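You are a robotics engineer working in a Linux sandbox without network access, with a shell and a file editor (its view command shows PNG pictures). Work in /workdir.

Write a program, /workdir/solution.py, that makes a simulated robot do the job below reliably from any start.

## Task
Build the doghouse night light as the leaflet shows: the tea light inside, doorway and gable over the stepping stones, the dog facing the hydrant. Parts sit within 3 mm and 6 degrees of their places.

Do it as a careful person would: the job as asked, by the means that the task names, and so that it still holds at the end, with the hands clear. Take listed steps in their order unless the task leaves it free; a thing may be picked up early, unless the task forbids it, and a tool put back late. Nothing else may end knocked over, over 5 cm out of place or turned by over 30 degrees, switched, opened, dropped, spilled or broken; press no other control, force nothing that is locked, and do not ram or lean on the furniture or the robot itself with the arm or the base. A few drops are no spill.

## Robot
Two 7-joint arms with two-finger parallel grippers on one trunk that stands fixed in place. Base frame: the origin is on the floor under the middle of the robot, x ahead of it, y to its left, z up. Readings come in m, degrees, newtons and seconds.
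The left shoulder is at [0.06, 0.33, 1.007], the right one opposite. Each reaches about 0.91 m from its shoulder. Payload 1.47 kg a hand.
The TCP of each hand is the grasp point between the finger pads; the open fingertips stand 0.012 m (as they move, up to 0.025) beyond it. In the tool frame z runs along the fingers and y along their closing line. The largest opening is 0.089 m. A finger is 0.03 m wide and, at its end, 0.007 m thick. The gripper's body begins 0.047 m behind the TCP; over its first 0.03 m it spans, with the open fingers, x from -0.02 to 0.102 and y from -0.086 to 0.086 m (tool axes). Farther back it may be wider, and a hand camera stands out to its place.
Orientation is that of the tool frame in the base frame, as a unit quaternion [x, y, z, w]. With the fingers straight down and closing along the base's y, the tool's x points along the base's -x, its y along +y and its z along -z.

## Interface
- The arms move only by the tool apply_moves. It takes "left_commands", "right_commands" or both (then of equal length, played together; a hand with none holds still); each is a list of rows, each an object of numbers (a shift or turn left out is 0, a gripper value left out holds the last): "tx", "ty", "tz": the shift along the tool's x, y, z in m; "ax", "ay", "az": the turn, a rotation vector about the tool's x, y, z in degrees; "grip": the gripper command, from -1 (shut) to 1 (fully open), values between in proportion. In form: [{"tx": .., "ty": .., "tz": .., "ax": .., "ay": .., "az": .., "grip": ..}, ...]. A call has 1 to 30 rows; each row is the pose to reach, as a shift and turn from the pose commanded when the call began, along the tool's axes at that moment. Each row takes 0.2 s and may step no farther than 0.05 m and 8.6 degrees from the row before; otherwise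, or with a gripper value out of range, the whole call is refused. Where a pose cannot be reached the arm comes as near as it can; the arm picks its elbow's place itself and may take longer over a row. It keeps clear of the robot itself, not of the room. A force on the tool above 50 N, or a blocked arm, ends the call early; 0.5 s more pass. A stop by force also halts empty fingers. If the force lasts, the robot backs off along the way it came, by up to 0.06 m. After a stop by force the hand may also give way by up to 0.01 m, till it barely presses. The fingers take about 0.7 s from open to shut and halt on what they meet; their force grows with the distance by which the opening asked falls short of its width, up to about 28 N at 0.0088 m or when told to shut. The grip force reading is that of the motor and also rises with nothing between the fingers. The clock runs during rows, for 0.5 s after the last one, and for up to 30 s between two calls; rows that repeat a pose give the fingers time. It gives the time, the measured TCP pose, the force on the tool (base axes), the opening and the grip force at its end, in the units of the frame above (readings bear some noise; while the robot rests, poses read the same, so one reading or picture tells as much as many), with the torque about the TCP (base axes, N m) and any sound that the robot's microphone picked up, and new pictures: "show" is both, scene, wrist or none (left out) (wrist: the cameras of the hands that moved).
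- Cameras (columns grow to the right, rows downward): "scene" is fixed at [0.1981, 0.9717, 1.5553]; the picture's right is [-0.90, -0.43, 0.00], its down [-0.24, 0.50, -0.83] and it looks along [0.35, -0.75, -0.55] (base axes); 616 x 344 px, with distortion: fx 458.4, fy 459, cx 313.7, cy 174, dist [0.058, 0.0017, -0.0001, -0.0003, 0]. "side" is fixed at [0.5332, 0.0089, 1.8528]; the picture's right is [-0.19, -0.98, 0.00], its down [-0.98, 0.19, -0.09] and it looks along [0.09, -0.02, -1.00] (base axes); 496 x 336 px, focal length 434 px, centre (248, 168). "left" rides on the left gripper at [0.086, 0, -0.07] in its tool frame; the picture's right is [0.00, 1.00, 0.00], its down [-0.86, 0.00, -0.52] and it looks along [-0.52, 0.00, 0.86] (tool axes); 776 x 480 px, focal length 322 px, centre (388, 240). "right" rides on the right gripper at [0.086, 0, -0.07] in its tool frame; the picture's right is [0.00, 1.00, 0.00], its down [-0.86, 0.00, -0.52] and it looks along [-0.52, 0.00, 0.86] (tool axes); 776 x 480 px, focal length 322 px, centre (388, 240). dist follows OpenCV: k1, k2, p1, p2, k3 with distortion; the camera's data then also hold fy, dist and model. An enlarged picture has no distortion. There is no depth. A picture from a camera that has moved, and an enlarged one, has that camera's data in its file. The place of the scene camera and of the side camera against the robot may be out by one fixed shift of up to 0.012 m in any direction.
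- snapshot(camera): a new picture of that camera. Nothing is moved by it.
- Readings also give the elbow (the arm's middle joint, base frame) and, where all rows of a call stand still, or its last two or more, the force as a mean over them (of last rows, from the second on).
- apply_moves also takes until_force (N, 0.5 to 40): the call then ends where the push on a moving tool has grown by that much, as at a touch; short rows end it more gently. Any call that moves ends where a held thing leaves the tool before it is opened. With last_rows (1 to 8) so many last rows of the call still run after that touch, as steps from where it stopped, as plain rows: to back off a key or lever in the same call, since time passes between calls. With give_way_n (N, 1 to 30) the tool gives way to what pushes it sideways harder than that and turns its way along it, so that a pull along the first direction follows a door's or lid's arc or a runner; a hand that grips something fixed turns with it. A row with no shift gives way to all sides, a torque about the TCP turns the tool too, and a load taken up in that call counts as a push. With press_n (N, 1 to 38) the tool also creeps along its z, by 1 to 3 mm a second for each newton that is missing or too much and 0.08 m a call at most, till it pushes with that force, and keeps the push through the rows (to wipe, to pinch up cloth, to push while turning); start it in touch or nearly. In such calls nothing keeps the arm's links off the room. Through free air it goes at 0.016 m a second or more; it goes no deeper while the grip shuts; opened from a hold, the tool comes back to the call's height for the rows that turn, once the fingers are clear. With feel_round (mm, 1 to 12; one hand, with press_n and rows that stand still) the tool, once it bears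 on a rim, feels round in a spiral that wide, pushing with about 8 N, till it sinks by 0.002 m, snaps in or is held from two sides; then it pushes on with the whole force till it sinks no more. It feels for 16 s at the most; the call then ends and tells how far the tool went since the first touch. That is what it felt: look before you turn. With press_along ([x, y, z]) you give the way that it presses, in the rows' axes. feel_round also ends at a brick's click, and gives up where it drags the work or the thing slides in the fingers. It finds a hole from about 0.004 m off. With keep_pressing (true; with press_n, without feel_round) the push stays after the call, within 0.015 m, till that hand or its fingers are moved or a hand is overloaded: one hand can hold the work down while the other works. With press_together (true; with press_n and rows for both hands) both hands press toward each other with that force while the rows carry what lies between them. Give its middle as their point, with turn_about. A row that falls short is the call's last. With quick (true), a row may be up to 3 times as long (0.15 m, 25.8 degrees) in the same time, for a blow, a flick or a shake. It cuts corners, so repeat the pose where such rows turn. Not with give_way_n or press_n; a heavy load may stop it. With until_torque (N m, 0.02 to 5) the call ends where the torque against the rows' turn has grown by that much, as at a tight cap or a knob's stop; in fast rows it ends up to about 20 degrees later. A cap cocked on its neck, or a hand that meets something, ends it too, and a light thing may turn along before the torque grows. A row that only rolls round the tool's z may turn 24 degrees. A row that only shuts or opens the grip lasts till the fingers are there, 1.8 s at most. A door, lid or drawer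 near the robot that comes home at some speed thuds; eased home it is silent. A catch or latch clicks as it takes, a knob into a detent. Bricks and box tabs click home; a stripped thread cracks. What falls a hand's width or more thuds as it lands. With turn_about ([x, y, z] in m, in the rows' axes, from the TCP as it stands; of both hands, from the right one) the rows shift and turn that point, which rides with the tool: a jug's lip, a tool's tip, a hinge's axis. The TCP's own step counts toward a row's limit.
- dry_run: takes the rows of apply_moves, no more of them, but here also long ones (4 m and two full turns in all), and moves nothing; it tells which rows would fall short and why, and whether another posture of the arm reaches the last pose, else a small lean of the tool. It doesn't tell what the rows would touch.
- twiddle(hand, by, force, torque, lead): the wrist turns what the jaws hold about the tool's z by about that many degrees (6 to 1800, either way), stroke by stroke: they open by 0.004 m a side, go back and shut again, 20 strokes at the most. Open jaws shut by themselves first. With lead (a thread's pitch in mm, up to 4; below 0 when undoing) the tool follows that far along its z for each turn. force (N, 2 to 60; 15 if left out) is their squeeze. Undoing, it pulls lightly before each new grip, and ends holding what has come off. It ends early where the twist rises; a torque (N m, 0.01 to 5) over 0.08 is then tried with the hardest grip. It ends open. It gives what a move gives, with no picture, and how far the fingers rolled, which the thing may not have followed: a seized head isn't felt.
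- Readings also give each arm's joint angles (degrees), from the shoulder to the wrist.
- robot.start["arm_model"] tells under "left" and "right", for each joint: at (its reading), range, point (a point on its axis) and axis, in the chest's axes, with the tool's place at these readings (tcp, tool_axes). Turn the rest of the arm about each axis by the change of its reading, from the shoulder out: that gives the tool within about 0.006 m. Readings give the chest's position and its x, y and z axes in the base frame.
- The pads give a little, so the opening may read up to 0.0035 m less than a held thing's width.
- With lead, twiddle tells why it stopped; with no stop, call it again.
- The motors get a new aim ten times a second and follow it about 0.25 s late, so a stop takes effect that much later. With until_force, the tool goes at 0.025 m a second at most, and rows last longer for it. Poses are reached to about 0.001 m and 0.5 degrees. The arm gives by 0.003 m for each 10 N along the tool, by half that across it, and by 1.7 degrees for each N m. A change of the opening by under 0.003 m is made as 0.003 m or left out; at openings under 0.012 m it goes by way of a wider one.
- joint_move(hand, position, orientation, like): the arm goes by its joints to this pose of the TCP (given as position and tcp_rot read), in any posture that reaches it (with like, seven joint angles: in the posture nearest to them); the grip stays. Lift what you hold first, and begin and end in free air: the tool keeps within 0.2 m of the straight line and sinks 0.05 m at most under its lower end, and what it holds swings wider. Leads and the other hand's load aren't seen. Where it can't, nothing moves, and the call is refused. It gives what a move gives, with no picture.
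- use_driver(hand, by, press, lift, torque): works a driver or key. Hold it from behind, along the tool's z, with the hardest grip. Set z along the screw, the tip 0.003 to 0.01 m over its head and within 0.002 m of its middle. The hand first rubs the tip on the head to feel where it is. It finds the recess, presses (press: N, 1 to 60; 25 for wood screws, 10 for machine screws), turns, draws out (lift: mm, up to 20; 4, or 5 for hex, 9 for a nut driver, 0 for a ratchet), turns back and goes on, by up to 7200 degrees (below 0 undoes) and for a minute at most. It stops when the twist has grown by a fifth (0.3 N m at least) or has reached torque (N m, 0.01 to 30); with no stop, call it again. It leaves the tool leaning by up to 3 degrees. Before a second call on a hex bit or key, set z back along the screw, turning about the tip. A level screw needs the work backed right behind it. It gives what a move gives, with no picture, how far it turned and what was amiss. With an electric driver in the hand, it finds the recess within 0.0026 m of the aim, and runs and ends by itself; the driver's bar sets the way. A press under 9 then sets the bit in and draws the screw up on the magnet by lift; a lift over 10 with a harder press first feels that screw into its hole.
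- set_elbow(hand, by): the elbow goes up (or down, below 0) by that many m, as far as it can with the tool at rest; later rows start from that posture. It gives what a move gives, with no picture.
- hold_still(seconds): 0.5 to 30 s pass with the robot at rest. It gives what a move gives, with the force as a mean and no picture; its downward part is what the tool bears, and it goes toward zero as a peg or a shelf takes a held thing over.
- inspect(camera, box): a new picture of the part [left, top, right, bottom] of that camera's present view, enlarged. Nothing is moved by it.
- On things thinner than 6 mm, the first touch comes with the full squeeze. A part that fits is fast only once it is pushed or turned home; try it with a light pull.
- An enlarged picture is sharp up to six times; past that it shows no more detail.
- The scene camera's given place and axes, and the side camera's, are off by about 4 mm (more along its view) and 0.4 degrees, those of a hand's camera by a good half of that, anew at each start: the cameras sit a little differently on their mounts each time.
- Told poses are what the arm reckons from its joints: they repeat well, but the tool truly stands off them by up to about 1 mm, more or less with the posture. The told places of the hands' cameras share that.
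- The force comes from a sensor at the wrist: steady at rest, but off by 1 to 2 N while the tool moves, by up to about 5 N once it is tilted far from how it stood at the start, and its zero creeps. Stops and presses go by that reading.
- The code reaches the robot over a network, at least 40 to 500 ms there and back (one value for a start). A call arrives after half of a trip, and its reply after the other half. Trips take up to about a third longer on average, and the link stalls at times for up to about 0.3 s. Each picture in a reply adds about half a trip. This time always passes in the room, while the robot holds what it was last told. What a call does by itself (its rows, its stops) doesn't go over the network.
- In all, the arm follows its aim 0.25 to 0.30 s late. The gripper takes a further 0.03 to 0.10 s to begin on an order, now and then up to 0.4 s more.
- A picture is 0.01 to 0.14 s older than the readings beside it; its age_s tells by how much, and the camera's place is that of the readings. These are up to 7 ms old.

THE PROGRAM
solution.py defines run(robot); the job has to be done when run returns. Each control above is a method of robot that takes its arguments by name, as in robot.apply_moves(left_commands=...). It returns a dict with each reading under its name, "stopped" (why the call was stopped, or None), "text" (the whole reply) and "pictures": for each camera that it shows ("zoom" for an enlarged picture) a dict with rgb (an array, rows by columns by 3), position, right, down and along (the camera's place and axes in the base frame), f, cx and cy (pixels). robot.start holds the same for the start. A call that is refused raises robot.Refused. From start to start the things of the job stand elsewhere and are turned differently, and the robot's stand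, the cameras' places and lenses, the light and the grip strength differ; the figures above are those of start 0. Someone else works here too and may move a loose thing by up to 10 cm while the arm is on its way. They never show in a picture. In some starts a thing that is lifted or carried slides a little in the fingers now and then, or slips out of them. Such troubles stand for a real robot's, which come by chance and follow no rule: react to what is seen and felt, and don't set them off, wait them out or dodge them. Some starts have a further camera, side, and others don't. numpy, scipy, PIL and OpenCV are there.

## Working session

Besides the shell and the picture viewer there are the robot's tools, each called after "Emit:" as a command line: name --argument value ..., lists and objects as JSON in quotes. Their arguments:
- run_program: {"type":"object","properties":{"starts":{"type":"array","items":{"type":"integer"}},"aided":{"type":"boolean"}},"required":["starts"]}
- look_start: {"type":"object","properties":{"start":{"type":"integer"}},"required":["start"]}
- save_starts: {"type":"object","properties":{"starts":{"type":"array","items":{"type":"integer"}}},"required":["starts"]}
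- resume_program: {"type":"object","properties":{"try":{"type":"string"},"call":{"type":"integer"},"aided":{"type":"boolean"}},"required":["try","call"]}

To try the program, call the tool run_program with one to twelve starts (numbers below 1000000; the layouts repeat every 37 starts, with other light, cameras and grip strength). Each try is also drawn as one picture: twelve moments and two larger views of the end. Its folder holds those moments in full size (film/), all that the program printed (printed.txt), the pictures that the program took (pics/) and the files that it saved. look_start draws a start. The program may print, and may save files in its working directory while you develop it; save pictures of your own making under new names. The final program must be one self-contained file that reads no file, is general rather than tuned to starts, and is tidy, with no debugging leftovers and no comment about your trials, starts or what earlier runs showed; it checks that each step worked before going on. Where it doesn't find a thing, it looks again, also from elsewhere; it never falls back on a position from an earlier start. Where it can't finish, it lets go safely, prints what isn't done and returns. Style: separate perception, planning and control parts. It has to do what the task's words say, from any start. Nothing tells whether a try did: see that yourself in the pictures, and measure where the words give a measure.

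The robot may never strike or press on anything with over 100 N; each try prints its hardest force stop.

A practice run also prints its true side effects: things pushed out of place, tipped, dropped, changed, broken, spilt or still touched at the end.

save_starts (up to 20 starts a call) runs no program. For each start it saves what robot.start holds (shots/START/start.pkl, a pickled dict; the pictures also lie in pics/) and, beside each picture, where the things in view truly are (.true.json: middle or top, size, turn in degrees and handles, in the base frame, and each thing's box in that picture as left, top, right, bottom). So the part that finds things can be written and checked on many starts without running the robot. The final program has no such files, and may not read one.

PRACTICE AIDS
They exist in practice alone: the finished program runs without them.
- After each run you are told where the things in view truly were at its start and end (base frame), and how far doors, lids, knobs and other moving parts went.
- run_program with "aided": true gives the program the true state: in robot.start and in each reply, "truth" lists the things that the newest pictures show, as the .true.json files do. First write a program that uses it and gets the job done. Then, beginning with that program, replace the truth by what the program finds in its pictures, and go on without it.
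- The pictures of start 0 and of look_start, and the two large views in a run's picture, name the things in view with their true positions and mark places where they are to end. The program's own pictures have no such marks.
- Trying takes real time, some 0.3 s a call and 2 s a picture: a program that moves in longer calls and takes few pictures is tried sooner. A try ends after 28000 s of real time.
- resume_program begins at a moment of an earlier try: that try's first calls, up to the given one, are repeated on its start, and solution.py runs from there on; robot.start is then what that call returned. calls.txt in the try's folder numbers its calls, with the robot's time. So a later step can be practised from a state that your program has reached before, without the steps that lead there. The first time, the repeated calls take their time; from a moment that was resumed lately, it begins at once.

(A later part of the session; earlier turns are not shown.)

```bash
cd /workdir && cat src/d_fit.py src/e_find.py
```

```text
# ======================================================================
# Perception: fitting shapes to the edges in pictures
# ======================================================================

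def sample(image, pixels):
    """The image's values at an array of (column, row) places."""
    pixels = np.asarray(pixels, np.float32)
    return cv2.remap(image, pixels[..., 0], pixels[..., 1], cv2.INTER_LINEAR,
                     borderMode=cv2.BORDER_REPLICATE)


class View:
    """A picture, the pose of its camera, and what of the robot is in its way."""

    def __init__(self, picture, T, hand=None, screens=(), cast=0.0):
        self.rgb, self.f, self.cast = picture["rgb"], picture["f"], cast
        self.centre = np.array([picture["cx"], picture["cy"]]) - 0.5
        self.size = np.array(self.rgb.shape[1::-1])
        self.T, self.told, self.hand, self.screens = T, T, hand, list(screens)
        self.tones = cv2.GaussianBlur(np.sqrt(self.rgb.astype(np.float32) + 6), (0, 0), 0.9)

    @property
    def eye(self):
        return self.T[:3, 3]

    def project(self, points):
        """Pixels and depths of points."""
        local = (points - self.eye) @ self.T[:3, :3]
        depth = np.maximum(local[..., 2], 1e-3)
        return self.centre + self.f * local[..., :2] / depth[..., None], depth

    def frames(self, pixels, border=3):
        return np.all((pixels > border) & (pixels < self.size - 1 - border), axis=-1)

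    def lands(self, pixels, height):
        """Where the rays through pixels meet a level plane."""
        rays = np.column_stack([(pixels - self.centre) / self.f, np.ones(len(pixels))]) @ self.T[:3, :3].T
        return self.eye + rays * ((height - self.eye[2]) / np.minimum(rays[:, 2], -1e-3))[:, None]

    def sees(self, points, bodies):
        seen = self.frames(self.project(points)[0])
        for body in [*bodies, *self.screens]:
            index = np.flatnonzero(seen)
            seen[index] = ~body.hides(self.eye, points[index])
        return seen


@dataclass
class Outline:
    """The edges of a body that show in one view, as samples in the body's frame."""
    point: np.ndarray
    along: np.ndarray
    weight: np.ndarray
    outward: np.ndarray
    is_rim: np.ndarray


def outline(view, body, others=(), most=400):
    s = body.shape
    ray = unit(carry(inverse(body.T), view.eye) - s.edge_point)
    front1, front2 = np.sum(ray * s.edge_n1, 1) > 0, np.sum(ray * s.edge_n2, 1) > 0
    is_rim = front1 != front2
    across = np.cross(ray, s.edge_along)
    shown = np.linalg.norm(across, axis=1)
    index = np.flatnonzero((is_rim | (front1 & s.edge_is_sharp)) & (shown > 0.25))
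    index = index[view.frames(view.project(carry(body.T, s.edge_point[index]))[0])]
    if len(index) > 1.5 * most:
        index = index[np.linspace(0, len(index) - 1, int(1.5 * most)).astype(int)]
    both = s.edge_n1[index] + s.edge_n2[index]
    seen = view.sees(carry(body.T, s.edge_point[index] + 0.2 * MM * unit(both)), [body, *others])
    index, both = index[seen], both[seen]
    side = unit(across[index]) * np.sign(np.sum(across[index] * both, 1))[:, None]
    outward = np.where(is_rim[index, None], side, unit(both))
    inset = both / (1 + np.sum(s.edge_n1[index] * s.edge_n2[index], 1))[:, None]
    point = s.edge_point[index] + s.edge_rounding[index, None] * (outward - inset)
    trusted = is_rim[index] | s.edge_is_mark[index]
    weight = s.edge_length[index] * shown[index] * np.where(trusted, 1.0, 0.35)
    return Outline(point, s.edge_along[index], weight, outward, is_rim[index])


def edge_pixels(view, T, edges):
    """Pixels, depths and picture normals of an outline whose body is at T."""
    pixels, depth = view.project(carry(T, edges.point))
    tangent = unit(view.project(carry(T, edges.point + 0.1 * MM * edges.along))[0] - pixels)
    return pixels, depth, tangent[:, ::-1] * (1, -1)


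def nearest_edges(view, pixels, normals, reach):
    """Looks along each normal for an edge; gives its offset (pixels) and how clear it is (0..1)."""
    span = int(np.ceil(2 * reach)) + 2
    steps = np.arange(-span, span + 1)
    line = pixels[:, None] + steps[:, None] * normals[:, None]
    beside = 1.5 * normals[:, None, ::-1] * (1, -1)
    tones = [sample(view.tones, line + k * beside) for k in (-1, 0, 1)]
    profile = sum(tones) / 3
    slope = np.linalg.norm(profile[:, 2:] - profile[:, :-2], axis=2) / 2
    sideways = np.linalg.norm(tones[2] - tones[0], axis=2)[:, 2:-2] / 3
    before, here, after = slope[:, :-2], slope[:, 1:-1], slope[:, 2:]
    clear = np.maximum(here - sideways - 0.04, 0) * ((here >= before) & (here > after))
    merit = clear ** 0.7 * np.exp(-0.5 * (steps[2:-2] / reach) ** 2)
    best = np.arange(len(pixels)), merit.argmax(1)
    bend = np.maximum(2 * here[best] - before[best] - after[best], 1e-6)
    offset = steps[2:-2][best[1]] + np.clip(0.5 * (after[best] - before[best]) / bend, -0.5, 0.5)
    return offset, clear[best] / (clear[best] + 0.12)


def slack(distance, degrees):
    """Standard deviations of a twist, from one figure or three for each half."""
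    return np.r_[np.broadcast_to(distance, 3), np.radians(np.broadcast_to(degrees, 3))]


class Fit:
    """Moves bodies, and cameras, until their outlines lie on the edges in the views.

    free: {body: slack of its present pose}. anchors: bodies of known pose, which hold the
    cameras. others: bodies that only hide things. view_slack: how far each camera may be from
    its told pose. mount_slack: the same for an error that all views of one hand share.
    """

    def __init__(self, views, free, anchors=(), others=(), view_slack=None, mount_slack=None):
        self.views, self.free = list(views), dict(free)
        self.shown = [*free, *anchors]
        self.bodies = self.shown + [b for b in others if b not in self.shown]
        self.start = {body: body.T for body in free}
        self.slack = dict(free)
        if view_slack is not None:
            self.slack.update({view: view_slack for view in views})
        if mount_slack is not None:
            self.slack.update({view.hand: mount_slack for view in views})
        self.column = {key: slice(6 * i, 6 * i + 6) for i, key in enumerate(self.slack)}
        self.state = np.zeros(6 * len(self.slack))
        self.prior = 1 / np.concatenate(list(self.slack.values())) ** 2
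        self.information = np.diag(self.prior)

    def go_on_from(self, earlier):
        """Takes over the camera errors that an earlier fit has found."""
        for key in self.column.keys() - self.free.keys():
            self.state[self.column[key]] = earlier.twist(key)
        return self

    def run(self, reaches=(3, 2, 1.2, 0.7, 0.5)):
        """One round for each reach: how far (mm) an edge may be from where it is expected."""
        for reach in reaches:
            pairs = [(view, body, outline(view, body, [b for b in self.bodies if b is not body]))
                     for view in self.views for body in self.shown]
            pairs = [pair for pair in pairs if len(pair[2].point) > 5]
            for _ in range(2 if pairs else 0):
                self._step(*map(np.concatenate, zip(*[self._equations(*p, reach * MM) for p in pairs])))
        return self

    def twist(self, key):
        return self.state[self.column[key]] if key in self.column else np.zeros(6)

    def spread(self, key):
        """What is left of the uncertainty of a body's or camera's twist."""
        return np.sqrt(np.diag(np.linalg.inv(self.information))[self.column[key]])

    def _equations(self, view, body, edges, reach):
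        pixels, depth, normals = edge_pixels(view, body.T, edges)
        per_metre = view.f / np.median(depth)
        reach = max(reach * per_metre, 1.3)
        offset, clear = nearest_edges(view, pixels, normals, reach)
        local = carry(inverse(view.T) @ body.T, edges.point)
        slope = np.column_stack([normals, -np.sum(normals * local[:, :2], 1) / depth]) * (view.f / depth)[:, None]
        J = np.zeros((len(offset), len(self.state)))
        for key in (view, view.hand):
            if key in self.column:
                J[:, self.column[key]] = -np.hstack([slope, np.cross(local, slope)])
        if body in self.column:
            slope = slope @ view.T[:3, :3].T @ body.T[:3, :3]
            J[:, self.column[body]] = np.hstack([slope, np.cross(edges.point, slope)])
        noise = np.hypot(0.4, 0.15 * MM * per_metre)
        weight = clear * edges.weight / (8 * MM) / noise ** 2
        return J, offset, weight, np.full(len(offset), max(0.6 * reach, 1.2 * noise))

    def _step(self, J, offset, weight, scale):
        step = np.zeros(len(self.state))
        for widening in (2.0, 1.3, 1.0, 1.0):
            robust = weight / (1 + ((offset - J @ step) / (widening * scale)) ** 2) ** 2
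            self.information = (J.T * robust) @ J + np.diag(self.prior)
            step = np.linalg.solve(self.information, (J.T * robust) @ offset - self.prior * self.state)
        self.state += step
        for body in self.free:
            body.T = nudge(body.T, step[self.column[body]])
            self.state[self.column[body]] = twist_between(self.start[body], body.T)
        for view in self.views:
            if view in self.column or view.hand in self.column:
                view.T = nudge(view.told, self.twist(view) + self.twist(view.hand))


def edge_support(views, body, others=(), tolerance=0.5 * MM):
    """The share of a body's outline that lies on edges in the views, and that outline's length."""
    found = total = 0.0
    for view in views:
        edges = outline(view, body, others)
        if len(edges.point) > 5:
            pixels, depth, normals = edge_pixels(view, body.T, edges)
            reach = max(tolerance * view.f / np.median(depth), 1.0)
            offset, clear = nearest_edges(view, pixels, normals, reach)
            found += edges.weight @ (np.minimum(1, 1.5 * clear) * np.exp(-0.5 * (offset / reach) ** 2))
            total += edges.weight.sum()
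    return found / max(total, 1e-9), total


# ======================================================================
# Perception: finding things by their colours
# ======================================================================

# log(red / green), log(blue / green), mean log brightness, and how widely the brightness varies
PALETTE = {
    "table": (0.23, -0.38, 4.85, 0.5), "wood": (0.27, -0.43, 4.6, 0.6), "mat": (0.02, -0.01, 4.15, 0.3),
    "grass": (-0.34, -0.60, 4.5, 0.5), "leaf": (-0.55, -0.40, 3.7, 0.5), "bark": (0.45, -0.42, 3.6, 0.5),
    "white": (0.08, -0.15, 4.95, 0.4), "cream": (0.10, -0.24, 5.0, 0.4), "blue": (-0.38, 0.27, 4.5, 0.5),
    "fur": (0.56, -0.66, 4.3, 0.5), "red": (1.0, -0.18, 4.3, 0.5), "yellow": (0.24, -1.25, 4.3, 0.6),
    "flame": (0.38, -0.85, 4.5, 0.6),
}
COLOUR_NAMES = list(PALETTE)
COLOURS = np.array(list(PALETTE.values()), np.float32)
UNKNOWN = len(PALETTE)
UNLIKE = 14.0


def hues(rgb):
    logs = np.log(cv2.GaussianBlur(rgb.astype(np.float32), (0, 0), 0.7) + 6)
    return logs @ np.array([(1, 0, 1 / 3), (-1, -1, 1 / 3), (0, 1, 1 / 3)], np.float32)


def smooth(image, radius):
    return cv2.blur(image, (2 * round(radius) + 1,) * 2)


def unlikeness(hue, colour):
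    """The squared distance, in standard deviations, between hues and rows of the palette."""
    width = 0.045 + 0.1 * np.hypot(colour[..., 0], colour[..., 1])
    off = (hue - colour[..., :3]) ** 2
    return (off[..., 0] + off[..., 1]) / width ** 2 + off[..., 2] / colour[..., 3] ** 2


def visible_skin(view, body, others, most=300):
    """Pixels, palette rows and weights of points on a body's skin that show in a view."""
    s = body.shape
    index = np.arange(0, len(s.skin_point), 1 + len(s.skin_point) // most)
    points = carry(body.T, s.skin_point[index] + 0.2 * MM * s.skin_normal[index])
    facing = np.sum(unit(view.eye - points) * (s.skin_normal[index] @ body.T[:3, :3].T), 1)
    shown = np.flatnonzero(facing > 0.1)
    shown = shown[view.sees(points[shown], [body, *others])]
    colours = [COLOUR_NAMES.index(name) for name in s.skin_colour[index[shown]]]
    return view.project(points[shown])[0], np.array(colours, int), facing[shown] / len(index)


def colour_cast(views, bodies):
    """How a camera's hues differ from the palette, judged on known bodies."""
    differences = []
    for view in views:
        for body in bodies:
            pixels, colours, _ = visible_skin(view, body, [b for b in bodies if b is not body])
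            if len(pixels):
                differences.append(sample(hues(view.rgb), pixels[None])[0] - COLOURS[colours, :3])
    return np.median(np.vstack(differences), 0) if differences else np.zeros(3, np.float32)


def silhouettes(view, body):
    """Yields the outline in the picture, and the colour, of each piece of a body."""
    for corners, colour in zip(body.shape.piece_corners, body.shape.colours):
        local = carry(inverse(view.T) @ body.T, corners)
        front, back = local[local[:, 2] > 0.02], local[local[:, 2] <= 0.02]
        if len(front):
            cut = [a + (b - a) * (a[2] - 0.02) / (a[2] - b[2]) for a in front for b in back]
            local = np.vstack([front, *cut])
            pixels = view.centre + view.f * local[:, :2] / local[:, 2:]
            yield cv2.convexHull(pixels.round().astype(np.int32)), colour


class Evidence:
    """For one view: how much each pixel speaks for a colour (up to 1) or for the known scene (down to -1).

    ground: flat bodies, lowest first. standing: bodies that may hide things. blank: bodies on
    which the picture tells nothing.
    """

    def __init__(self, view, ground, standing, blank):
        self.view, self.hue = view, hues(view.rgb) - view.cast
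        floor = self._paint(ground)
        front = self._paint(sorted(standing, key=lambda body: -np.linalg.norm(body.middle - view.eye)))
        self.covered = front != UNKNOWN
        self.blank = (floor == UNKNOWN) | (self._paint([*blank, *view.screens]) != UNKNOWN)
        brightness = (40 * self.hue[..., 2]).astype(np.uint8)
        spot = np.abs(brightness - cv2.medianBlur(brightness, 61).astype(np.float32)) / 40
        self.strangeness = unlikeness(self.hue, COLOURS[floor % UNKNOWN])
        self.strangeness += (floor == COLOUR_NAMES.index("table")) * (np.maximum(spot - 0.06, 0) / 0.05) ** 2
        self.strangeness[self.covered] = np.minimum(
            self.strangeness[self.covered], unlikeness(self.hue[self.covered], COLOURS[front[self.covered]]))
        self.maps = {}

    def _paint(self, bodies):
        painting = np.full(self.hue.shape[:2], UNKNOWN, np.uint8)
        for body in bodies:
            for polygon, colour in silhouettes(self.view, body):
                cv2.fillConvexPoly(painting, polygon, COLOUR_NAMES.index(colour))
        return painting

    def of(self, colour):
        if colour not in self.maps:
            found = np.tanh(0.2 * (np.minimum(self.strangeness, UNLIKE)
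                                   - np.minimum(unlikeness(self.hue, COLOURS[colour]), UNLIKE)) - 0.15)
            self.maps[colour] = np.where(self.blank | (self.covered & (found < 0.3)), 0, found).astype(np.float32)
        return self.maps[colour]

    def grain(self):
        """For each pixel, the cosine and sine of twice its gradient's angle, times how much of an edge it is."""
        dx, dy = (cv2.Sobel(self.view.tones, cv2.CV_32F, *order) / 8 for order in ((1, 0), (0, 1)))
        size = np.sqrt(np.sum(dx * dx + dy * dy, 2))
        strength = ~self.blank / (smooth(size, 3) + 0.25) / (size + 1e-3)
        return np.dstack([np.sum(dx * dx - dy * dy, 2), np.sum(2 * dx * dy, 2)]) * strength[..., None]

    def pixels_per_metre(self, point):
        return self.view.f / max(self.view.project(point)[1], 0.1)


def poll(evidence, points, picture_of):
    """For each point, a cautious mean over the views of a picture made from the evidence and its scale."""
    votes, voters = np.zeros(len(points)), np.full(len(points), 0.7)
    for e in evidence:
        pixels = e.view.project(points)[0]
        shown = np.flatnonzero(e.view.frames(pixels))
        if len(shown):
            column, row = pixels[shown].astype(int).T
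            votes[shown] += picture_of(e, e.pixels_per_metre(points[shown].mean(0)))[row, column]
            voters[shown] += 1 - 0.7 * (e.covered | e.blank)[row, column]
    return votes / voters


def likely_spots(evidence, shape, points):
    """Yields those of the points where the views show a patch of the shape's colour and size, best first."""
    names, counts = np.unique(shape.skin_colour, return_counts=True)
    colour = COLOUR_NAMES.index(names[counts.argmax()])

    def patches(e, scale):
        found = np.maximum(e.of(colour), 0)
        return smooth(found, 0.25 * shape.radius * scale) - smooth(found, 1.2 * shape.radius * scale)

    votes = poll(evidence, points, patches)
    while votes.max() > 0.1:
        spot = points[votes.argmax()]
        votes[np.linalg.norm((points - spot)[:, :2], axis=1) < 0.9 * shape.radius] = 0
        yield spot


def find_clutter(evidence, tray, height=45.0, cell=5.0):
    """Prisms round whatever lies on the table that is unknown and larger than the kit's small parts."""
    x, y = np.meshgrid(np.arange(-190, 330, cell), np.arange(-660, 560, cell))
    cells = np.stack([x, y, np.full_like(x, TABLE_TOP + 15)], -1)
    strange = poll(evidence, carry(tray.T, cells.reshape(-1, 3) * MM),
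                   lambda e, _: (e.strangeness > UNLIKE) & ~e.covered & ~e.blank).reshape(x.shape) > 0.3
    strange = cv2.morphologyEx(strange.astype(np.uint8), cv2.MORPH_OPEN, np.ones((9, 9)))
    patches = cv2.findContours(strange, cv2.RETR_EXTERNAL, cv2.CHAIN_APPROX_SIMPLE)[0]
    outlines = [cells[patch[:, 0, 1], patch[:, 0, 0], :2] for patch in patches if cv2.contourArea(patch) > 110]
    prisms = [np.array([(x, y, TABLE_TOP + z) for x, y in line for z in (0, height)]) for line in outlines]
    return [Body(Shape([(prism, "fur")], spacing=8.0), tray.T) for prism in prisms]


@functools.lru_cache(maxsize=None)
class Template:
    """For many directions from which a shape may be seen, samples of the skin and the edges that show."""

    def __init__(self, shape, count=400, samples=90):
        rank = np.arange(count) + 0.5
        self.directions = np.array([direction(137.508 * k, np.degrees(np.arcsin(2 * k / count - 1))) for k in rank])
        self.colours, colour = np.unique([COLOUR_NAMES.index(c) for c in shape.skin_colour], return_inverse=True)
        skin, edges, areas = [], [], []
        rng = np.random.default_rng(0)
        for toward_eye in self.directions:
            eye = shape.middle + 0.4 * toward_eye
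            facing = np.maximum(shape.skin_normal @ toward_eye, 0)
            drawn = rng.choice(len(facing), 2 * samples, p=facing / facing.sum())
            shown = drawn[~shape.hides(eye, shape.skin_point[drawn] + 0.2 * MM * shape.skin_normal[drawn])]
            skin.append(np.resize(shown, samples))
            areas.append(facing.sum() * len(shown))
            front1, front2 = shape.edge_n1 @ toward_eye > 0, shape.edge_n2 @ toward_eye > 0
            worth = np.where(front1 != front2, 1.0, 0.6 * (front1 & shape.edge_is_sharp)) * shape.edge_length
            worth *= np.linalg.norm(np.cross(shape.edge_along, toward_eye), axis=1)
            drawn = rng.choice(len(worth), 3 * samples, p=worth / worth.sum())
            lifted = shape.edge_point[drawn] + 0.2 * MM * unit(shape.edge_n1[drawn] + shape.edge_n2[drawn])
            edges.append(np.resize(drawn[~shape.hides(eye, lifted)], samples))
        self.area, self.colour = np.array(areas) / np.mean(areas), colour[skin]
        ends = shape.edge_point[edges] + MM * shape.edge_along[edges]
        self.points = np.hstack([shape.skin_point[skin], shape.edge_point[edges], ends]).astype(np.float32)

    def scores(self, evidence, poses, blur):
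        """For many poses, how well colours and edges agree with the views, blurred by so many metres."""
        scores = np.zeros(len(poses))
        for e in evidence:
            seen = (inverse(e.view.T) @ poses).astype(np.float32)
            side = (-np.einsum("kji,kj->ki", seen[:, :3, :3], seen[:, :3, 3]) @ self.directions.T).argmax(1)
            local = seen[:, :3, :3] @ self.points[side].transpose(0, 2, 1) + seen[:, :3, 3:]
            pixels = local[:, :2] / np.maximum(local[:, 2:], 0.01) * np.float32(e.view.f)
            skin, edge, end = np.split(pixels + e.view.centre.astype(np.float32)[:, None], 3, axis=2)
            radius = blur * e.pixels_per_metre(poses[0, :3, 3])
            for k, colour in enumerate(self.colours):
                found = cv2.remap(smooth(e.of(colour), radius), skin[:, 0], skin[:, 1], cv2.INTER_NEAREST)
                scores += self.area[side] * np.mean(found * (self.colour[side] == k), 1)
            grain = cv2.remap(smooth(e.grain, 0.6 * radius), edge[:, 0], edge[:, 1], cv2.INTER_LINEAR)
            dx, dy = (end - edge).swapaxes(0, 1)
            agree = (grain[..., 0] * (dy * dy - dx * dx) - grain[..., 1] * 2 * dx * dy) / (dx * dx + dy * dy + 1e-6)
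            scores += 1.5 * agree.mean(1)
        return scores


def climb(evidence, shape, poses, rng, rounds=7, brood=40):
    """Improves poses by random trials round each of the best; gives the last ones, best first."""
    template = Template(shape)
    poses = poses[np.argsort(-template.scores(evidence, poses, 0.05 * shape.radius))[:40]]
    for step in 0.75 ** np.arange(rounds):
        twists = rng.normal(size=(len(poses), brood, 6)) * slack(0.08 * shape.radius, 9) * step
        twists *= rng.random(twists.shape) < 0.6
        twists[:, 0] = 0
        turns = Rotation.from_rotvec(twists[..., 3:].reshape(-1, 3)).as_matrix()
        trials = poses[:, None] @ posed(shape, turns, shape.middle + twists[..., :3].reshape(-1, 3)).reshape(
            len(poses), brood, 4, 4)
        scores = template.scores(evidence, trials.reshape(-1, 4, 4), 0.05 * shape.radius * step)
        scores = scores.reshape(len(poses), brood)
        order = np.argsort(-scores.max(1))[:max(8, int(0.75 * len(poses)))]
        poses = trials[order, scores.argmax(1)[order]]
    return poses


def posed(shape, turns, middles):
    """Poses of a shape, from their rotations and the places of its middle."""
    poses = np.tile(np.eye(4), (len(turns), 1, 1))
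    poses[:, :3, :3], poses[:, :3, 3] = turns, middles - turns @ shape.middle
    return poses


def poses_about(shape, spot, levels, rng, count=5000):
    """Poses of a shape round a spot: most of them upright or on a side, on one of the levels; some anyhow."""
    sides = np.array([align(up, Z)[:3, :3] for up in (Z, Z, Z, X, -X, Y, -Y)])
    turns = Rotation.from_rotvec(np.outer(rng.uniform(-np.pi, np.pi, count), Z)).as_matrix()
    turns = turns @ sides[rng.integers(len(sides), size=count)]
    anyhow = count // 4
    turns[:anyhow] = Rotation.from_quat(rng.normal(size=(anyhow, 4))).as_matrix()
    poses = posed(shape, turns, spot + 0.16 * shape.radius * rng.normal(size=(count, 3)))
    lowest = (turns[anyhow:, 2] @ shape.corners.T).min(1)
    poses[anyhow:, 2, 3] = rng.choice(levels, count - anyhow) - lowest
    return poses


def poses_in_jaws(tool, T, rng, count=3000):
    """Poses that a part at T may have slid to between the jaws of a tool."""
    size = rng.uniform(0.1, 1, (count, 1))
    twists = rng.normal(size=(count, 6)) * size * slack((10 * MM, 0.3 * MM, 10 * MM), (2, 20, 2))
    pads = tool @ shift(z=0.012)
    return np.array([nudge(pads, twist) for twist in twists]) @ inverse(pads) @ T


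def levels_near(spot, ground):
    """The heights of the level faces of the ground round a spot."""
    heights = np.arange(0.03, -0.08, -0.5 * MM) + spot[2]
    columns = [np.column_stack([np.tile(spot[:2] + offset, (len(heights), 1)), heights])
               for offset in oval(0, 0, 0.012, corners=6)]
    return [heights[(np.min([body.distance(column) for body in ground], 0) < 0).argmax()] for column in columns]


def colour_support(evidence, body, others):
    """The mean evidence under the skin of a body, where it shows."""
    found = total = 0.0
    for e in evidence:
        pixels, colours, weights = visible_skin(e.view, body, others)
        for colour in set(colours):
            found += weights[colours == colour] @ sample(e.of(colour), pixels[None, colours == colour])[0]
        total += weights.sum()
    return found / max(total, 1e-9)


def credit(evidence, body, others, enough=6):
    """How well the views bear out a body, from 0 to 1: by its colours, and by enough radii of its outline."""
    edges, length = edge_support([e.view for e in evidence], body, others, 0.7 * MM)
    colours = np.clip(1.5 * colour_support(evidence, body, others), -1, 1)
    return edges * (0.6 + 0.4 * colours) * min(1, length / (enough * body.shape.radius))


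def clearance(body, others):
    """The least distance between a body and others; below zero where they overlap."""
    points = carry(body.T, body.shape.probes)
    return min(other.distance(points).min() for other in others)


def distinct(poses, kind):
    """Those poses that differ from the ones before them, by more than the kind's symmetry."""
    kept = []
    for T in poses:
        gaps = [gap(T @ S, other) for S in kind.symmetries for other in kept]
        if not any(distance < 3 * MM and angle < 18 for distance, angle in gaps):
            kept.append(T)
    return kept


def best_fit(evidence, shape, starts, others, seats, reaches=(3, 2, 1.2)):
    """Fits a shape from each of several poses; gives the best credit and its body.

    A body that is in none of the seats has to rest on something, without sinking into it.
    """
    fits = []
    for T in starts:
        body = Body(shape, T)
        Fit([e.view for e in evidence], {body: slack(4 * MM, 12)}, others=others).run(reaches)
        unrest = 0 if any(seat.engages(body.T) for seat in seats) else max(abs(clearance(body, others)) - 2.5 * MM, 0)
        fits.append((credit(evidence, body, others) / (1 + (unrest / (6 * MM)) ** 2), body))
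    return max(fits, key=lambda fit: fit[0])


def fit_at(evidence, kind, spot, others, seats, rng):
    """The best pose of a kind of part near a spot, and its credit."""
    shape = kind.shape
    evidence = [e for e in evidence if e.view.frames(e.view.project(spot)[0], -10)]
    evidence = sorted(evidence, key=lambda e: -e.pixels_per_metre(spot))[:6]
    others = [o for o in others if o.distance(spot[None])[0] < 0.15]
    poses = climb(evidence, shape, poses_about(shape, spot, levels_near(spot, others), rng), rng)
    seated = [seat.T for seat in seats if np.linalg.norm(carry(seat.T, shape.middle) - spot) < shape.radius]
    body = best_fit(evidence, shape, distinct(poses, kind)[:4] + seated, others, seats, (2, 1.2, 0.8))[1]
    starts = [body.T @ turn(Z, a) for a in kind.twirls or (0, 180)]
    starts += [body.T @ turn(Z, a) @ shape.upside_down for a in (0, 180)]
    return best_fit(evidence, shape, starts, others, seats, (2, 1.2, 0.8, 0.6))


def fit_plate(view):
    """The base plate, from the largest green patches in a view; None if it does not show."""
    shape, rgb = plate_shape(), view.rgb.astype(np.float32) + 8
    green = (rgb[..., 1] > 1.12 * rgb[..., 0]) & (rgb[..., 1] > 1.4 * rgb[..., 2])
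    green = cv2.morphologyEx(green.astype(np.uint8), cv2.MORPH_OPEN, np.ones((3, 3)))
    patches = cv2.findContours(green, cv2.RETR_EXTERNAL, cv2.CHAIN_APPROX_NONE)[0]
    fits = []
    for patch in sorted(patches, key=cv2.contourArea)[-2:]:
        rim = view.lands(patch[:, 0].astype(float), PLATE_HEIGHT - 5 * MM)[:, :2] / MM
        (x, y), (width, length), yaw = cv2.minAreaRect(rim.astype(np.float32))
        for quarter in (1, 3) if width > length else (0, 2):
            plate = Body(shape, at(x, y, PLATE_HEIGHT / MM, yaw + 90 * quarter) @ shift(*-shape.middle[:2]))
            Fit([view], {plate: slack(0.01, (0.1, 0.1, 4))}).run((8, 6, 4, 3, 2, 1.5))
            fits.append((edge_support([view], plate, tolerance=1.2 * MM)[0], plate))
    support, plate = max(fits, key=lambda fit: fit[0], default=(0, None))
    return plate if support > 0.7 else None


def fit_leaflet(views, tray):
    """The leaflet on its stand behind the tray; None if it does not show."""
    shape, fits = leaflet_shape(), []
    for x, yaw in itertools.product((200, 235), range(-14, 15, 7)):
        leaflet = Body(shape, tray.T @ at(x, -20, TABLE_TOP + 1, yaw))
        Fit(views, {leaflet: slack((0.03, 0.03, MM), (0.1, 0.1, 5))}).run((25, 14, 8, 4, 2))
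        fits.append((edge_support(views, leaflet, tolerance=2 * MM)[0], leaflet))
    support, leaflet = max(fits, key=lambda fit: fit[0])
    return leaflet if support > 0.6 else None
```

```bash
cd /workdir && cat src/e_scene.py src/f_robot.py
```

```text
# ======================================================================
# Perception: what is known of the table
# ======================================================================

CONVINCING, DOUBTFUL = 0.43, 0.27
CAMERA_SLACK = slack(0.8 * MM, 0.1)
SEATED_SLACK = slack((0.3 * MM, 0.3 * MM, 0.2 * MM), (0.12, 0.12, 1.5))


@dataclass(eq=False)
class Part(Body):
    """A part of the kit. Its pose is None while it is not known."""
    kind: Kind
    studied: bool = False
    last_seen: np.ndarray = None
    sought: bool = False
    failures: collections.Counter = field(default_factory=collections.Counter)

    def put(self, T):
        """Takes a pose; a round part gets the turn about its axis that keeps its y axis level."""
        if T is not None and self.kind.folds == ROUND and abs(T[2, 2]) < 0.99:
            T = T @ turn(Z, heading(T[2, :2]))
        self.T = T


@dataclass(eq=False)
class Seat:
    """A place for a kind of part on a host, and how far the part slides in (0 where it is just laid down)."""
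    kind: Kind
    host: Body
    local: np.ndarray
    depth: float

    @property
    def T(self):
        return self.host.T @ self.local

    def misfit(self, T):
        """How far (m, degrees) a part at T is from sitting here."""
        if self.kind.folds == ROUND:
            return np.linalg.norm(T[:3, 3] - self.T[:3, 3]), angle_between(T[:3, 2], self.T[:3, 2])
        return min((gap(self.T @ S, T) for S in self.kind.symmetries), key=lambda g: g[1])

    def holds(self, T):
        """Whether a part at T is home in this seat."""
        distance, angle = self.misfit(T)
        return distance < 2.4 * MM and angle < 5.3

    def engages(self, T):
        """Whether a part at T is in this seat, home or not."""
        T = max((T @ S for S in self.kind.symmetries), key=lambda T: T[2, 2]) if self.kind.reversible else T
        x, y, z = carry(inverse(self.T), T[:3, 3])
        return np.hypot(x, y) < 3 * MM and -3 * MM < z < self.depth - MM and T[2, 2] > 0.97


class Scene:
    def __init__(self, plate):
        self.plate = plate
        self.tray = Body(tray_shape(), plate.T @ TRAY_FROM_PLATE)
        self.table = Body(table_shape(), self.tray.T)
        sheet = leaflet_shape()
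        room = np.vstack([carry(at(x, -20, TABLE_TOP, yaw), sheet.corners) for x in (185, 250) for yaw in (-15, 15)])
        self.leaflet = Body(Shape([(room / MM, "white")], spacing=20.0), self.tray.T)
        self.clutter = []
        self.parts = [Part(kind.shape, None, kind) for kind, _, _ in STEPS]
        self.racks = [Seat(kind, self.tray, T, depth * MM) for kind, T, depth in RACK_SEATS]
        self.seats = [Seat(kind, plate, T, depth * MM) for kind, T, depth in STEPS]
        roof = next(part for part in self.parts if part.kind is ROOF)
        sign = next(seat for seat in self.seats if seat.kind is BONE)
        sign.host, sign.local = roof, at(0, 0, 53)
        self.built = {}
        self.held = None
        self.rng = np.random.default_rng(0)
        self._fill_racks()

    @property
    def ground(self):
        return [self.table, self.tray, self.plate]

    def placed(self, *but):
        """The parts whose places are known, but for these and the one in a hand."""
        return [p for p in self.parts if p.T is not None and p is not self.held and p not in but]

    def loose(self, *but):
        return [part for part in self.placed(*but) if part not in self.built.values()]

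    def obstacles(self, *but):
        return [*self.ground, self.leaflet, *self.clutter, *self.placed(*but)]

    def evidence(self, views, *but):
        standing = self.placed(*but) + [p for p in [self.held] if p and p not in but]
        return [Evidence(view, self.ground, standing, [self.leaflet, *self.clutter]) for view in views]

    def grid(self, x, y, heights, step):
        """Points over a stretch of the table, which is given in millimetres on the tray."""
        axes = [np.linspace(low, high, round((high - low) / step) + 1) for low, high in (x, y)]
        return carry(self.tray.T, np.stack(np.meshgrid(*axes, heights), -1).reshape(-1, 3) * MM)

    def seats_for(self, part):
        """The seats that are there for a part's kind, but for those that other parts are in."""
        seats = [s for s in self.racks + self.seats if s.kind is part.kind and s.host.T is not None]
        return [s for s in seats if not any(s.engages(p.T) for p in self.placed(part))]

    def seat_of(self, part):
        """The seat that a part is in, or else one that stands for the place where it lies."""
        depth = next((seat.depth for seat in self.seats_for(part) if seat.engages(part.T)), 0.0)
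        return Seat(part.kind, part, np.eye(4), depth)

    def guides(self, seat):
        """The posts in whose grooves a wall or a fence runs."""
        posts = [p for p in self.built.values() if p.kind in (HOUSE_POST, FENCE_POST)]
        ends = carry(seat.T, np.outer((-HALF, HALF), X) * MM)
        found = [p for end in ends for p in posts if np.linalg.norm(p.T[:3, 3] - end) < 5 * MM]
        return found if len(found) == 2 and seat.depth > 0.02 else []

    def true_pose(self, seat):
        """The pose for a part in a seat; between posts it follows their grooves as they stand."""
        posts = self.guides(seat)
        if not posts:
            return seat.T
        mouths = []
        for post, side in zip(posts, (1, -1)):
            inward = np.round(side * seat.T[:3, 0] @ post.T[:3, :3])
            mouths.append(carry(inverse(seat.T) @ post.T, 7 * MM * inward + post.shape.high[2] * Z))
        return seat.T @ shift(*np.mean(mouths, 0)[:2]) @ turn(Z, heading(mouths[1] - mouths[0]))

    def calibrate(self, views):
        """Fits plate, tray and racked parts to the first views; gives each hand's camera error and colour cast."""
        mounts, level = slack((3 * MM, 3 * MM, 5 * MM), 0.35), slack(8 * MM, (0.05, 0.05, 1))
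        fit = Fit(views, {self.plate: level}, mount_slack=mounts).run((12, 8, 5, 3))
        self.tray.T = self.plate.T @ TRAY_FROM_PLATE
        for each, reaches in ((None, (6, 4, 3, 2, 1.5)), (slack(0.7 * MM, 0.1), (1.3, 1.0, 0.8))):
            fit = Fit(views, {self.plate: level, self.tray: level}, (), self._fill_racks(), each, mounts).go_on_from(fit)
            fit.run(reaches)
        self.table.T = self.tray.T
        casts = {hand: colour_cast([v for v in views if v.hand == hand], [self.plate, self.tray])
                 for hand in {view.hand for view in views}}
        for view in views:
            view.cast = casts[view.hand]
        self.leaflet = fit_leaflet(views, self.tray) or self.leaflet
        self.review(views, self._fill_racks(), slack(0.5 * MM, 1))
        return {hand: (fit.twist(hand), cast) for hand, cast in casts.items()}

    def _fill_racks(self):
        spare = list(self.parts)
        for kind, T in RACKED:
            part = next(part for part in spare if part.kind is kind)
            part.T, part.studied = self.tray.T @ T, True
            spare.remove(part)
        return self.placed()

    def anchors(self, *but):
        return [self.plate, self.tray, *(part for part in self.built.values() if part not in but)]

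    def anchor(self, views):
        """Sets the cameras of views right by the plate, the tray and what is built; gives that fit."""
        others = [part for part in self.parts if part.T is not None]
        return Fit(views, {}, self.anchors(), others, view_slack=CAMERA_SLACK).run((2, 1.3, 0.8, 0.6))

    def refit(self, views, cameras, free, reaches=(2, 1.2, 0.8, 0.5)):
        """Fits parts together with the cameras, going on from an anchoring fit."""
        others = [part for part in self.parts if part.T is not None]
        Fit(views, free, self.anchors(*free), others, view_slack=CAMERA_SLACK).go_on_from(cameras).run(reaches)

    def credit(self, views, part):
        return credit(self.evidence(views, part), part, self.obstacles(part))

    def forget(self, part):
        part.last_seen, part.T, part.studied, part.sought = part.T, None, False, False

    def review(self, views, parts, give=slack(MM, 2)):
        """Refits the parts that show in the views, and forgets those that are not where they were; gives these."""
        gone = []
        for part in parts:
            others = self.obstacles(part)
            if edge_support(views, part, others)[1] > 3 * part.shape.radius:
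                trial = Body(part.shape, part.T)
                Fit(views, {trial: give}, others=others).run((2, 1.2, 0.8, 0.6))
                if credit(self.evidence(views, part), trial, others, enough=3) > DOUBTFUL:
                    part.T = trial.T
                else:
                    gone.append(part)
        for part in gone:
            self.forget(part)
        return gone

    def search_all(self, views, points, parts):
        """Looks in the views for parts, near some points."""
        for part in parts:
            evidence, others, seats = self.evidence(views, part), self.obstacles(part), self.seats_for(part)
            best, body = 0.0, None
            if part.last_seen is not None:
                best, body = best_fit(evidence, part.shape, [part.last_seen], others, seats)
            free = points[np.min([o.distance(points) for o in others], 0) > MM]
            for spot in itertools.islice(likely_spots(evidence, part.shape, free), 8):
                if best > 1.25 * CONVINCING:
                    break
                best, body = max((best, body), fit_at(evidence, part.kind, spot, others, seats, self.rng),
                                 key=lambda fit: fit[0])
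            if best > CONVINCING:
                part.put(body.T)

    def study(self, views, part):
        """Settles the pose of a part from close views, or forgets the part if it is not there."""
        cameras = self.anchor(views)
        self.refit(views, cameras, {part: slack(3 * MM, 6)}, (3, 2, 1.2, 0.8))
        evidence, others, seats = self.evidence(views, part), self.obstacles(part), self.seats_for(part)
        starts = [part.T @ turn(Z, a) for a in part.kind.twirls or (0,)]
        best, body = max(best_fit(evidence, part.shape, starts, others, seats, (2, 1.2, 0.8, 0.6)),
                         fit_at(evidence, part.kind, part.middle, others, seats, self.rng), key=lambda fit: fit[0])
        if best < CONVINCING:
            return self.forget(part)
        part.put(body.T)
        part.studied = True

    def locate_held(self, views, cameras, tool, seat):
        """Fits the held part, and the posts that are to guide it; tells whether it is found."""
        part, expected = self.held, self.held.T
        closing = np.abs(tool[:3, 1] @ part.T[:3, :3]) > 0.95
        flat = closing.any() and part.kind.folds in (2, 4)
        give = slack(np.where(closing, 0.6 * MM, 2 * MM), np.where(closing | (not flat), 3, 0.5))
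        self.refit(views, cameras, {part: give, **{post: SEATED_SLACK for post in self.guides(seat)}})
        best, fitted = self.credit(views, part) + 0.04, part.T
        slid = climb(self.evidence(views, part), part.shape, poses_in_jaws(tool, expected, self.rng), self.rng)
        for T in distinct([fitted, *slid], part.kind)[1:4]:
            part.T = T
            self.refit(views, cameras, {part: slack(2 * MM, 4)})
            best, fitted = max((best, fitted), (self.credit(views, part), part.T), key=lambda fit: fit[0])
        part.T = fitted
        self.refit(views, cameras, {part: give}, (0.8, 0.5))
        if part.kind.folds == ROUND:
            part.T = moved(align(expected[:3, 2], part.T[:3, 2]) @ pose(rotation=expected[:3, :3]), part.T[:3, 3])
        if best < DOUBTFUL:
            part.T = expected
        return best >= DOUBTFUL

    def follow_plate(self, views, guesses=()):
        """Finds the plate anew if it has slid on the mat, and takes along what is built; tells whether it has."""
        others = [part for part in self.parts if part.T is not None]
        best, length = edge_support(views, self.plate, others)
        if best > 0.6 or length < 0.3:
            return False
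        found, eyes = None, [view.T for view in views]
        for T in [self.plate.T, *guesses]:
            trial = Body(self.plate.shape, T)
            Fit(views, {trial: slack((5 * MM, 5 * MM, 0.1 * MM), (0.02, 0.02, 3))}, [self.tray], others,
                CAMERA_SLACK).run((8, 5, 3, 2, 1.2, 0.8, 0.6))
            support = edge_support(views, trial, others)[0]
            if support > max(best + 0.12, 0.55):
                best, found = support, trial.T @ inverse(self.plate.T)
            for view, eye in zip(views, eyes):
                view.T = eye
        for body in [self.plate, *self.built.values()] if found is not None else []:
            body.T = found @ body.T
        return found is not None

    def audit(self, views):
        """Checks what is built against views; parts that show and are not home any more count as loose."""
        self.anchor(views)
        if self.follow_plate(views, (plate.T for plate in map(fit_plate, views) if plate)):
            self.anchor(views)
        for seat, part in list(self.built.items()):
            trial, others = Body(part.shape, part.T), self.obstacles(part)
            if edge_support(views, part, others)[1] > 5 * part.shape.radius:
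                Fit(views, {trial: slack(1.5 * MM, 3)}, others=others).run((3, 2, 1.2, 0.8, 0.5))
                if not seat.holds(trial.T) or credit(self.evidence(views, part), trial, others, enough=3) < DOUBTFUL:
                    self.unbuild(part)

    def unbuild(self, part):
        part.studied = False
        self.built = {seat: other for seat, other in self.built.items() if other is not part}

    def check_seated(self, views, part, seat):
        """Fits a part that was just put into a seat, and tells whether it is home."""
        cameras = self.anchor(views)
        self.refit(views, cameras, {part: slack(1.5 * MM, 3)}, (3, 2, 1.2, 0.8, 0.5))
        part.studied = self.credit(views, part) > DOUBTFUL and seat.holds(part.T)
        if part.studied and part.kind in (HOUSE_POST, FENCE_POST):
            part.T = moved(align(part.T[:3, 2], Z) @ pose(rotation=part.T[:3, :3]), seat.T[:3, 3])
            self.refit(views, cameras, {part: SEATED_SLACK}, (1.0, 0.6, 0.5))
        return part.studied


# ======================================================================
# The robot's own shape and kinematics
# ======================================================================

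MAX_OPENING = 88.5 * MM
CAMERA_IN_TOOL = pose((0.086, 0, -0.07)) @ turn(Y, -31.18) @ turn(Z, 90)


def fingertip(opening):
    """How far the fingertips stand beyond the TCP: they swing on links 55 mm long."""
    return np.sqrt((55 * MM) ** 2 - (opening / 2 - 8 * MM) ** 2) - 29.5 * MM


def finger_pieces(opening_mm, swell=0.0):
    w, tip = opening_mm / 2, fingertip(opening_mm * MM) / MM
    pivot = tip - 45.5
    knee = [np.interp(w, (2, 11, 22, 44.4), v) for v in ((56, 64, 73, 87), (-39, -43, -49, -67))]
    face = [(s * (x + swell), z + swell) for s in (1, -1) for x, z in ((13, tip), (15, tip - 2), (15, tip - 43))]
    link = [(w + 19, pivot + 2), (w + 36, pivot - 11), knee, (50, -85), (w + 10, pivot - 8)]
    finger = [slab(face, (w - swell / 3, w + 7.5 + swell)),
              box(9 + swell, (w + 7, w + 14 + swell), (tip - 43, tip - 7 + swell)),
              np.vstack([box(15 + swell, (w + 1.5, w + 19 + swell), (pivot - 6, pivot + 7 + swell)),
                         box(14, (12, 27), (-76, -75))]),
              np.array([(x, y, z) for y, z in link for x in (-8 - swell, 8 + swell)])]
    return [(piece * (1, s, 1), "mat") for s in (1, -1) for piece in finger]


@functools.lru_cache(maxsize=None)
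def _hand_shape(opening_mm, as_screen):
    if as_screen:
        return Shape(finger_pieces(opening_mm, swell=1.5), spacing=20.0)
    casing = [np.vstack([box(24, 50, (-48, -46)), box(38, 50, (-150, -120))]),
              box((-60, -30), 18, (-119, -77)), box(40, (-54, 40), (-182, -150)),
              lathe((45, -290), (42, -182), corners=8),
              carry(turn(Y, -31.18), box(14, 14, (-27, 1))) + (86, 0, -70),
              np.vstack([box((36, 38), 6, (-126, -112)), box((84, 90), 6, (-92, -84))])]
    return Shape(finger_pieces(opening_mm) + [(piece, "mat") for piece in casing], spacing=5.0)


def hand_shape(opening, as_screen=False):
    """The gripper at an opening; as a screen, only its fingers, a little too large."""
    return _hand_shape(int(round(np.clip(opening, 0, MAX_OPENING) / MM)), as_screen)


class Chain:
    """Kinematics of one arm, for many postures at a time."""

    def __init__(self, model, chest):
        self.rest = np.radians(model["at"])
        self.limits = np.radians(model["range"])
        self.points = carry(chest, np.array(model["point"]))
        self.axes = unit(np.array(model["axis"]) @ chest[:3, :3].T)
        axes = Rotation.from_matrix(np.array(model["tool_axes"]).T).as_matrix()
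        self.tool = chest @ pose(model["tcp"], axes)
        self.shoulder = self.points[0]

    def forward(self, q):
        """Tool poses, and a point on each joint's axis and that axis."""
        n = len(q)
        R, t = np.tile(np.eye(3), (n, 1, 1)), np.zeros((n, 3))
        points, axes = np.empty((n, 7, 3)), np.empty((n, 7, 3))
        for j in range(7):
            points[:, j], axes[:, j] = R @ self.points[j] + t, R @ self.axes[j]
            K = np.cross(np.eye(3), self.axes[j])
            a = (q[:, j] - self.rest[j])[:, None, None]
            R = R @ (np.eye(3) + np.sin(a) * K + (1 - np.cos(a)) * (K @ K))
            t = points[:, j] - R @ self.points[j]
        T = np.tile(np.eye(4), (n, 1, 1))
        T[:, :3, :3], T[:, :3, 3] = R @ self.tool[:3, :3], R @ self.tool[:3, 3] + t
        return T, points, axes

    def solve(self, targets, near=None):
        """Postures for an array of tool poses, elbow up or near a given one, and which are met."""
        targets = np.asarray(targets)
        q = self._guess(targets) if near is None else np.tile(near, (len(targets), 1))
        met = np.zeros(len(q), bool)
        busy = np.flatnonzero(np.linalg.norm(targets[:, :3, 3] - 0.247 * targets[:, :3, 2]
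                                             - self.shoulder, axis=1) < 0.725)
        for _ in range(30):
            if not len(busy):
                break
            step, error = self._descend(q[busy], targets[busy], relax=near is None)
            q[busy] += step
            q[:, :6] = np.clip(q[:, :6], self.limits[:6, 0] + 0.1, self.limits[:6, 1] - 0.1)
            q[:, 3] = np.maximum(q[:, 3], np.radians(30))
            met[busy] = error < 0.7 * MM
            busy = busy[(error > 0.05 * MM) | (np.abs(step).max(1) > 0.01)]
        if near is None:
            q[:, 6] = (q[:, 6] + np.pi) % (2 * np.pi) - np.pi
        return q, met & (np.abs(q[:, 6]) < self.limits[6, 1] - (0.2 if near is None else 0.03))

    def spheres(self, q):
        """Centres (for each posture) and radii of spheres that cover the arm and the hand."""
        T, points, axes = self.forward(q)
        elbow, wrist, flange = points[:, 3], points[:, 4], points[:, 6]
        forearm = axes[:, 4] * np.sum((elbow - wrist) * axes[:, 4], 1, keepdims=True)
        cover = [(points[:, 0] + k * (elbow - points[:, 0]), 0.075) for k in (0, 0.33, 0.67, 1)]
        cover += [(wrist + k * forearm, 0.06) for k in (0.8, 0.6, 0.4, 0.2)]
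        cover += [(wrist, 0.075), (flange - 0.09 * T[:, :3, 2], 0.06), (flange - 0.03 * T[:, :3, 2], 0.06)]
        cover += [(T[:, :3, 3] + T[:, :3, :3] @ p, r) for p, r in (
            ((0, 0, -0.11), 0.065), ((0, 0.04, -0.055), 0.05), ((0, -0.04, -0.055), 0.05),
            ((0, 0.03, 0), 0.035), ((0, -0.03, 0), 0.035), ((0.088, 0, -0.082), 0.028))]
        return np.stack([c for c, _ in cover], 1), np.array([r for _, r in cover])

    def _guess(self, targets):
        reach = targets[:, :3, 3] - 0.2 * targets[:, :3, 2] - self.shoulder
        q = np.tile(np.radians([0.0, 15, 0, 105, 0, 60, 0]), (len(targets), 1))
        q[:, 0] = np.arctan2(reach[:, 1], reach[:, 0]) * np.sign(self.axes[0, 2])
        T, _, axes = self.forward(q)
        swing = np.cross(T[:, :3, 2], targets[:, :3, 2])
        swing = unit(swing) * np.arccos(np.clip(np.sum(T[:, :3, 2] * targets[:, :3, 2], 1), -1, 1))[:, None]
        wanted = Rotation.from_rotvec(-swing).apply(targets[:, :3, 0].copy())
        q[:, 6] = np.arctan2(np.sum(np.cross(T[:, :3, 0], wanted) * axes[:, 6], 1),
                             np.sum(T[:, :3, 0] * wanted, 1))
        return q

    def _descend(self, q, targets, relax):
        T, points, axes = self.forward(q)
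        spin = rotvec(targets[:, :3, :3] @ T[:, :3, :3].transpose(0, 2, 1))
        error = np.hstack([targets[:, :3, 3] - T[:, :3, 3], 0.3 * spin])
        J = np.concatenate([np.cross(axes, T[:, None, :3, 3] - points), 0.3 * axes], 2)
        drift = np.zeros_like(q)
        if relax:
            drift[:, 2] = -0.5 * q[:, 2]
        rest = error - np.einsum("nj,njk->nk", drift, J)
        gram = J.transpose(0, 2, 1) @ J + 1e-4 * np.eye(6)
        step = drift + (J @ np.linalg.solve(gram, rest[..., None]))[..., 0]
        step *= np.minimum(1, 0.4 / np.maximum(np.abs(step).max(1, keepdims=True), 1e-9))
        return step, np.linalg.norm(error, axis=1)
```

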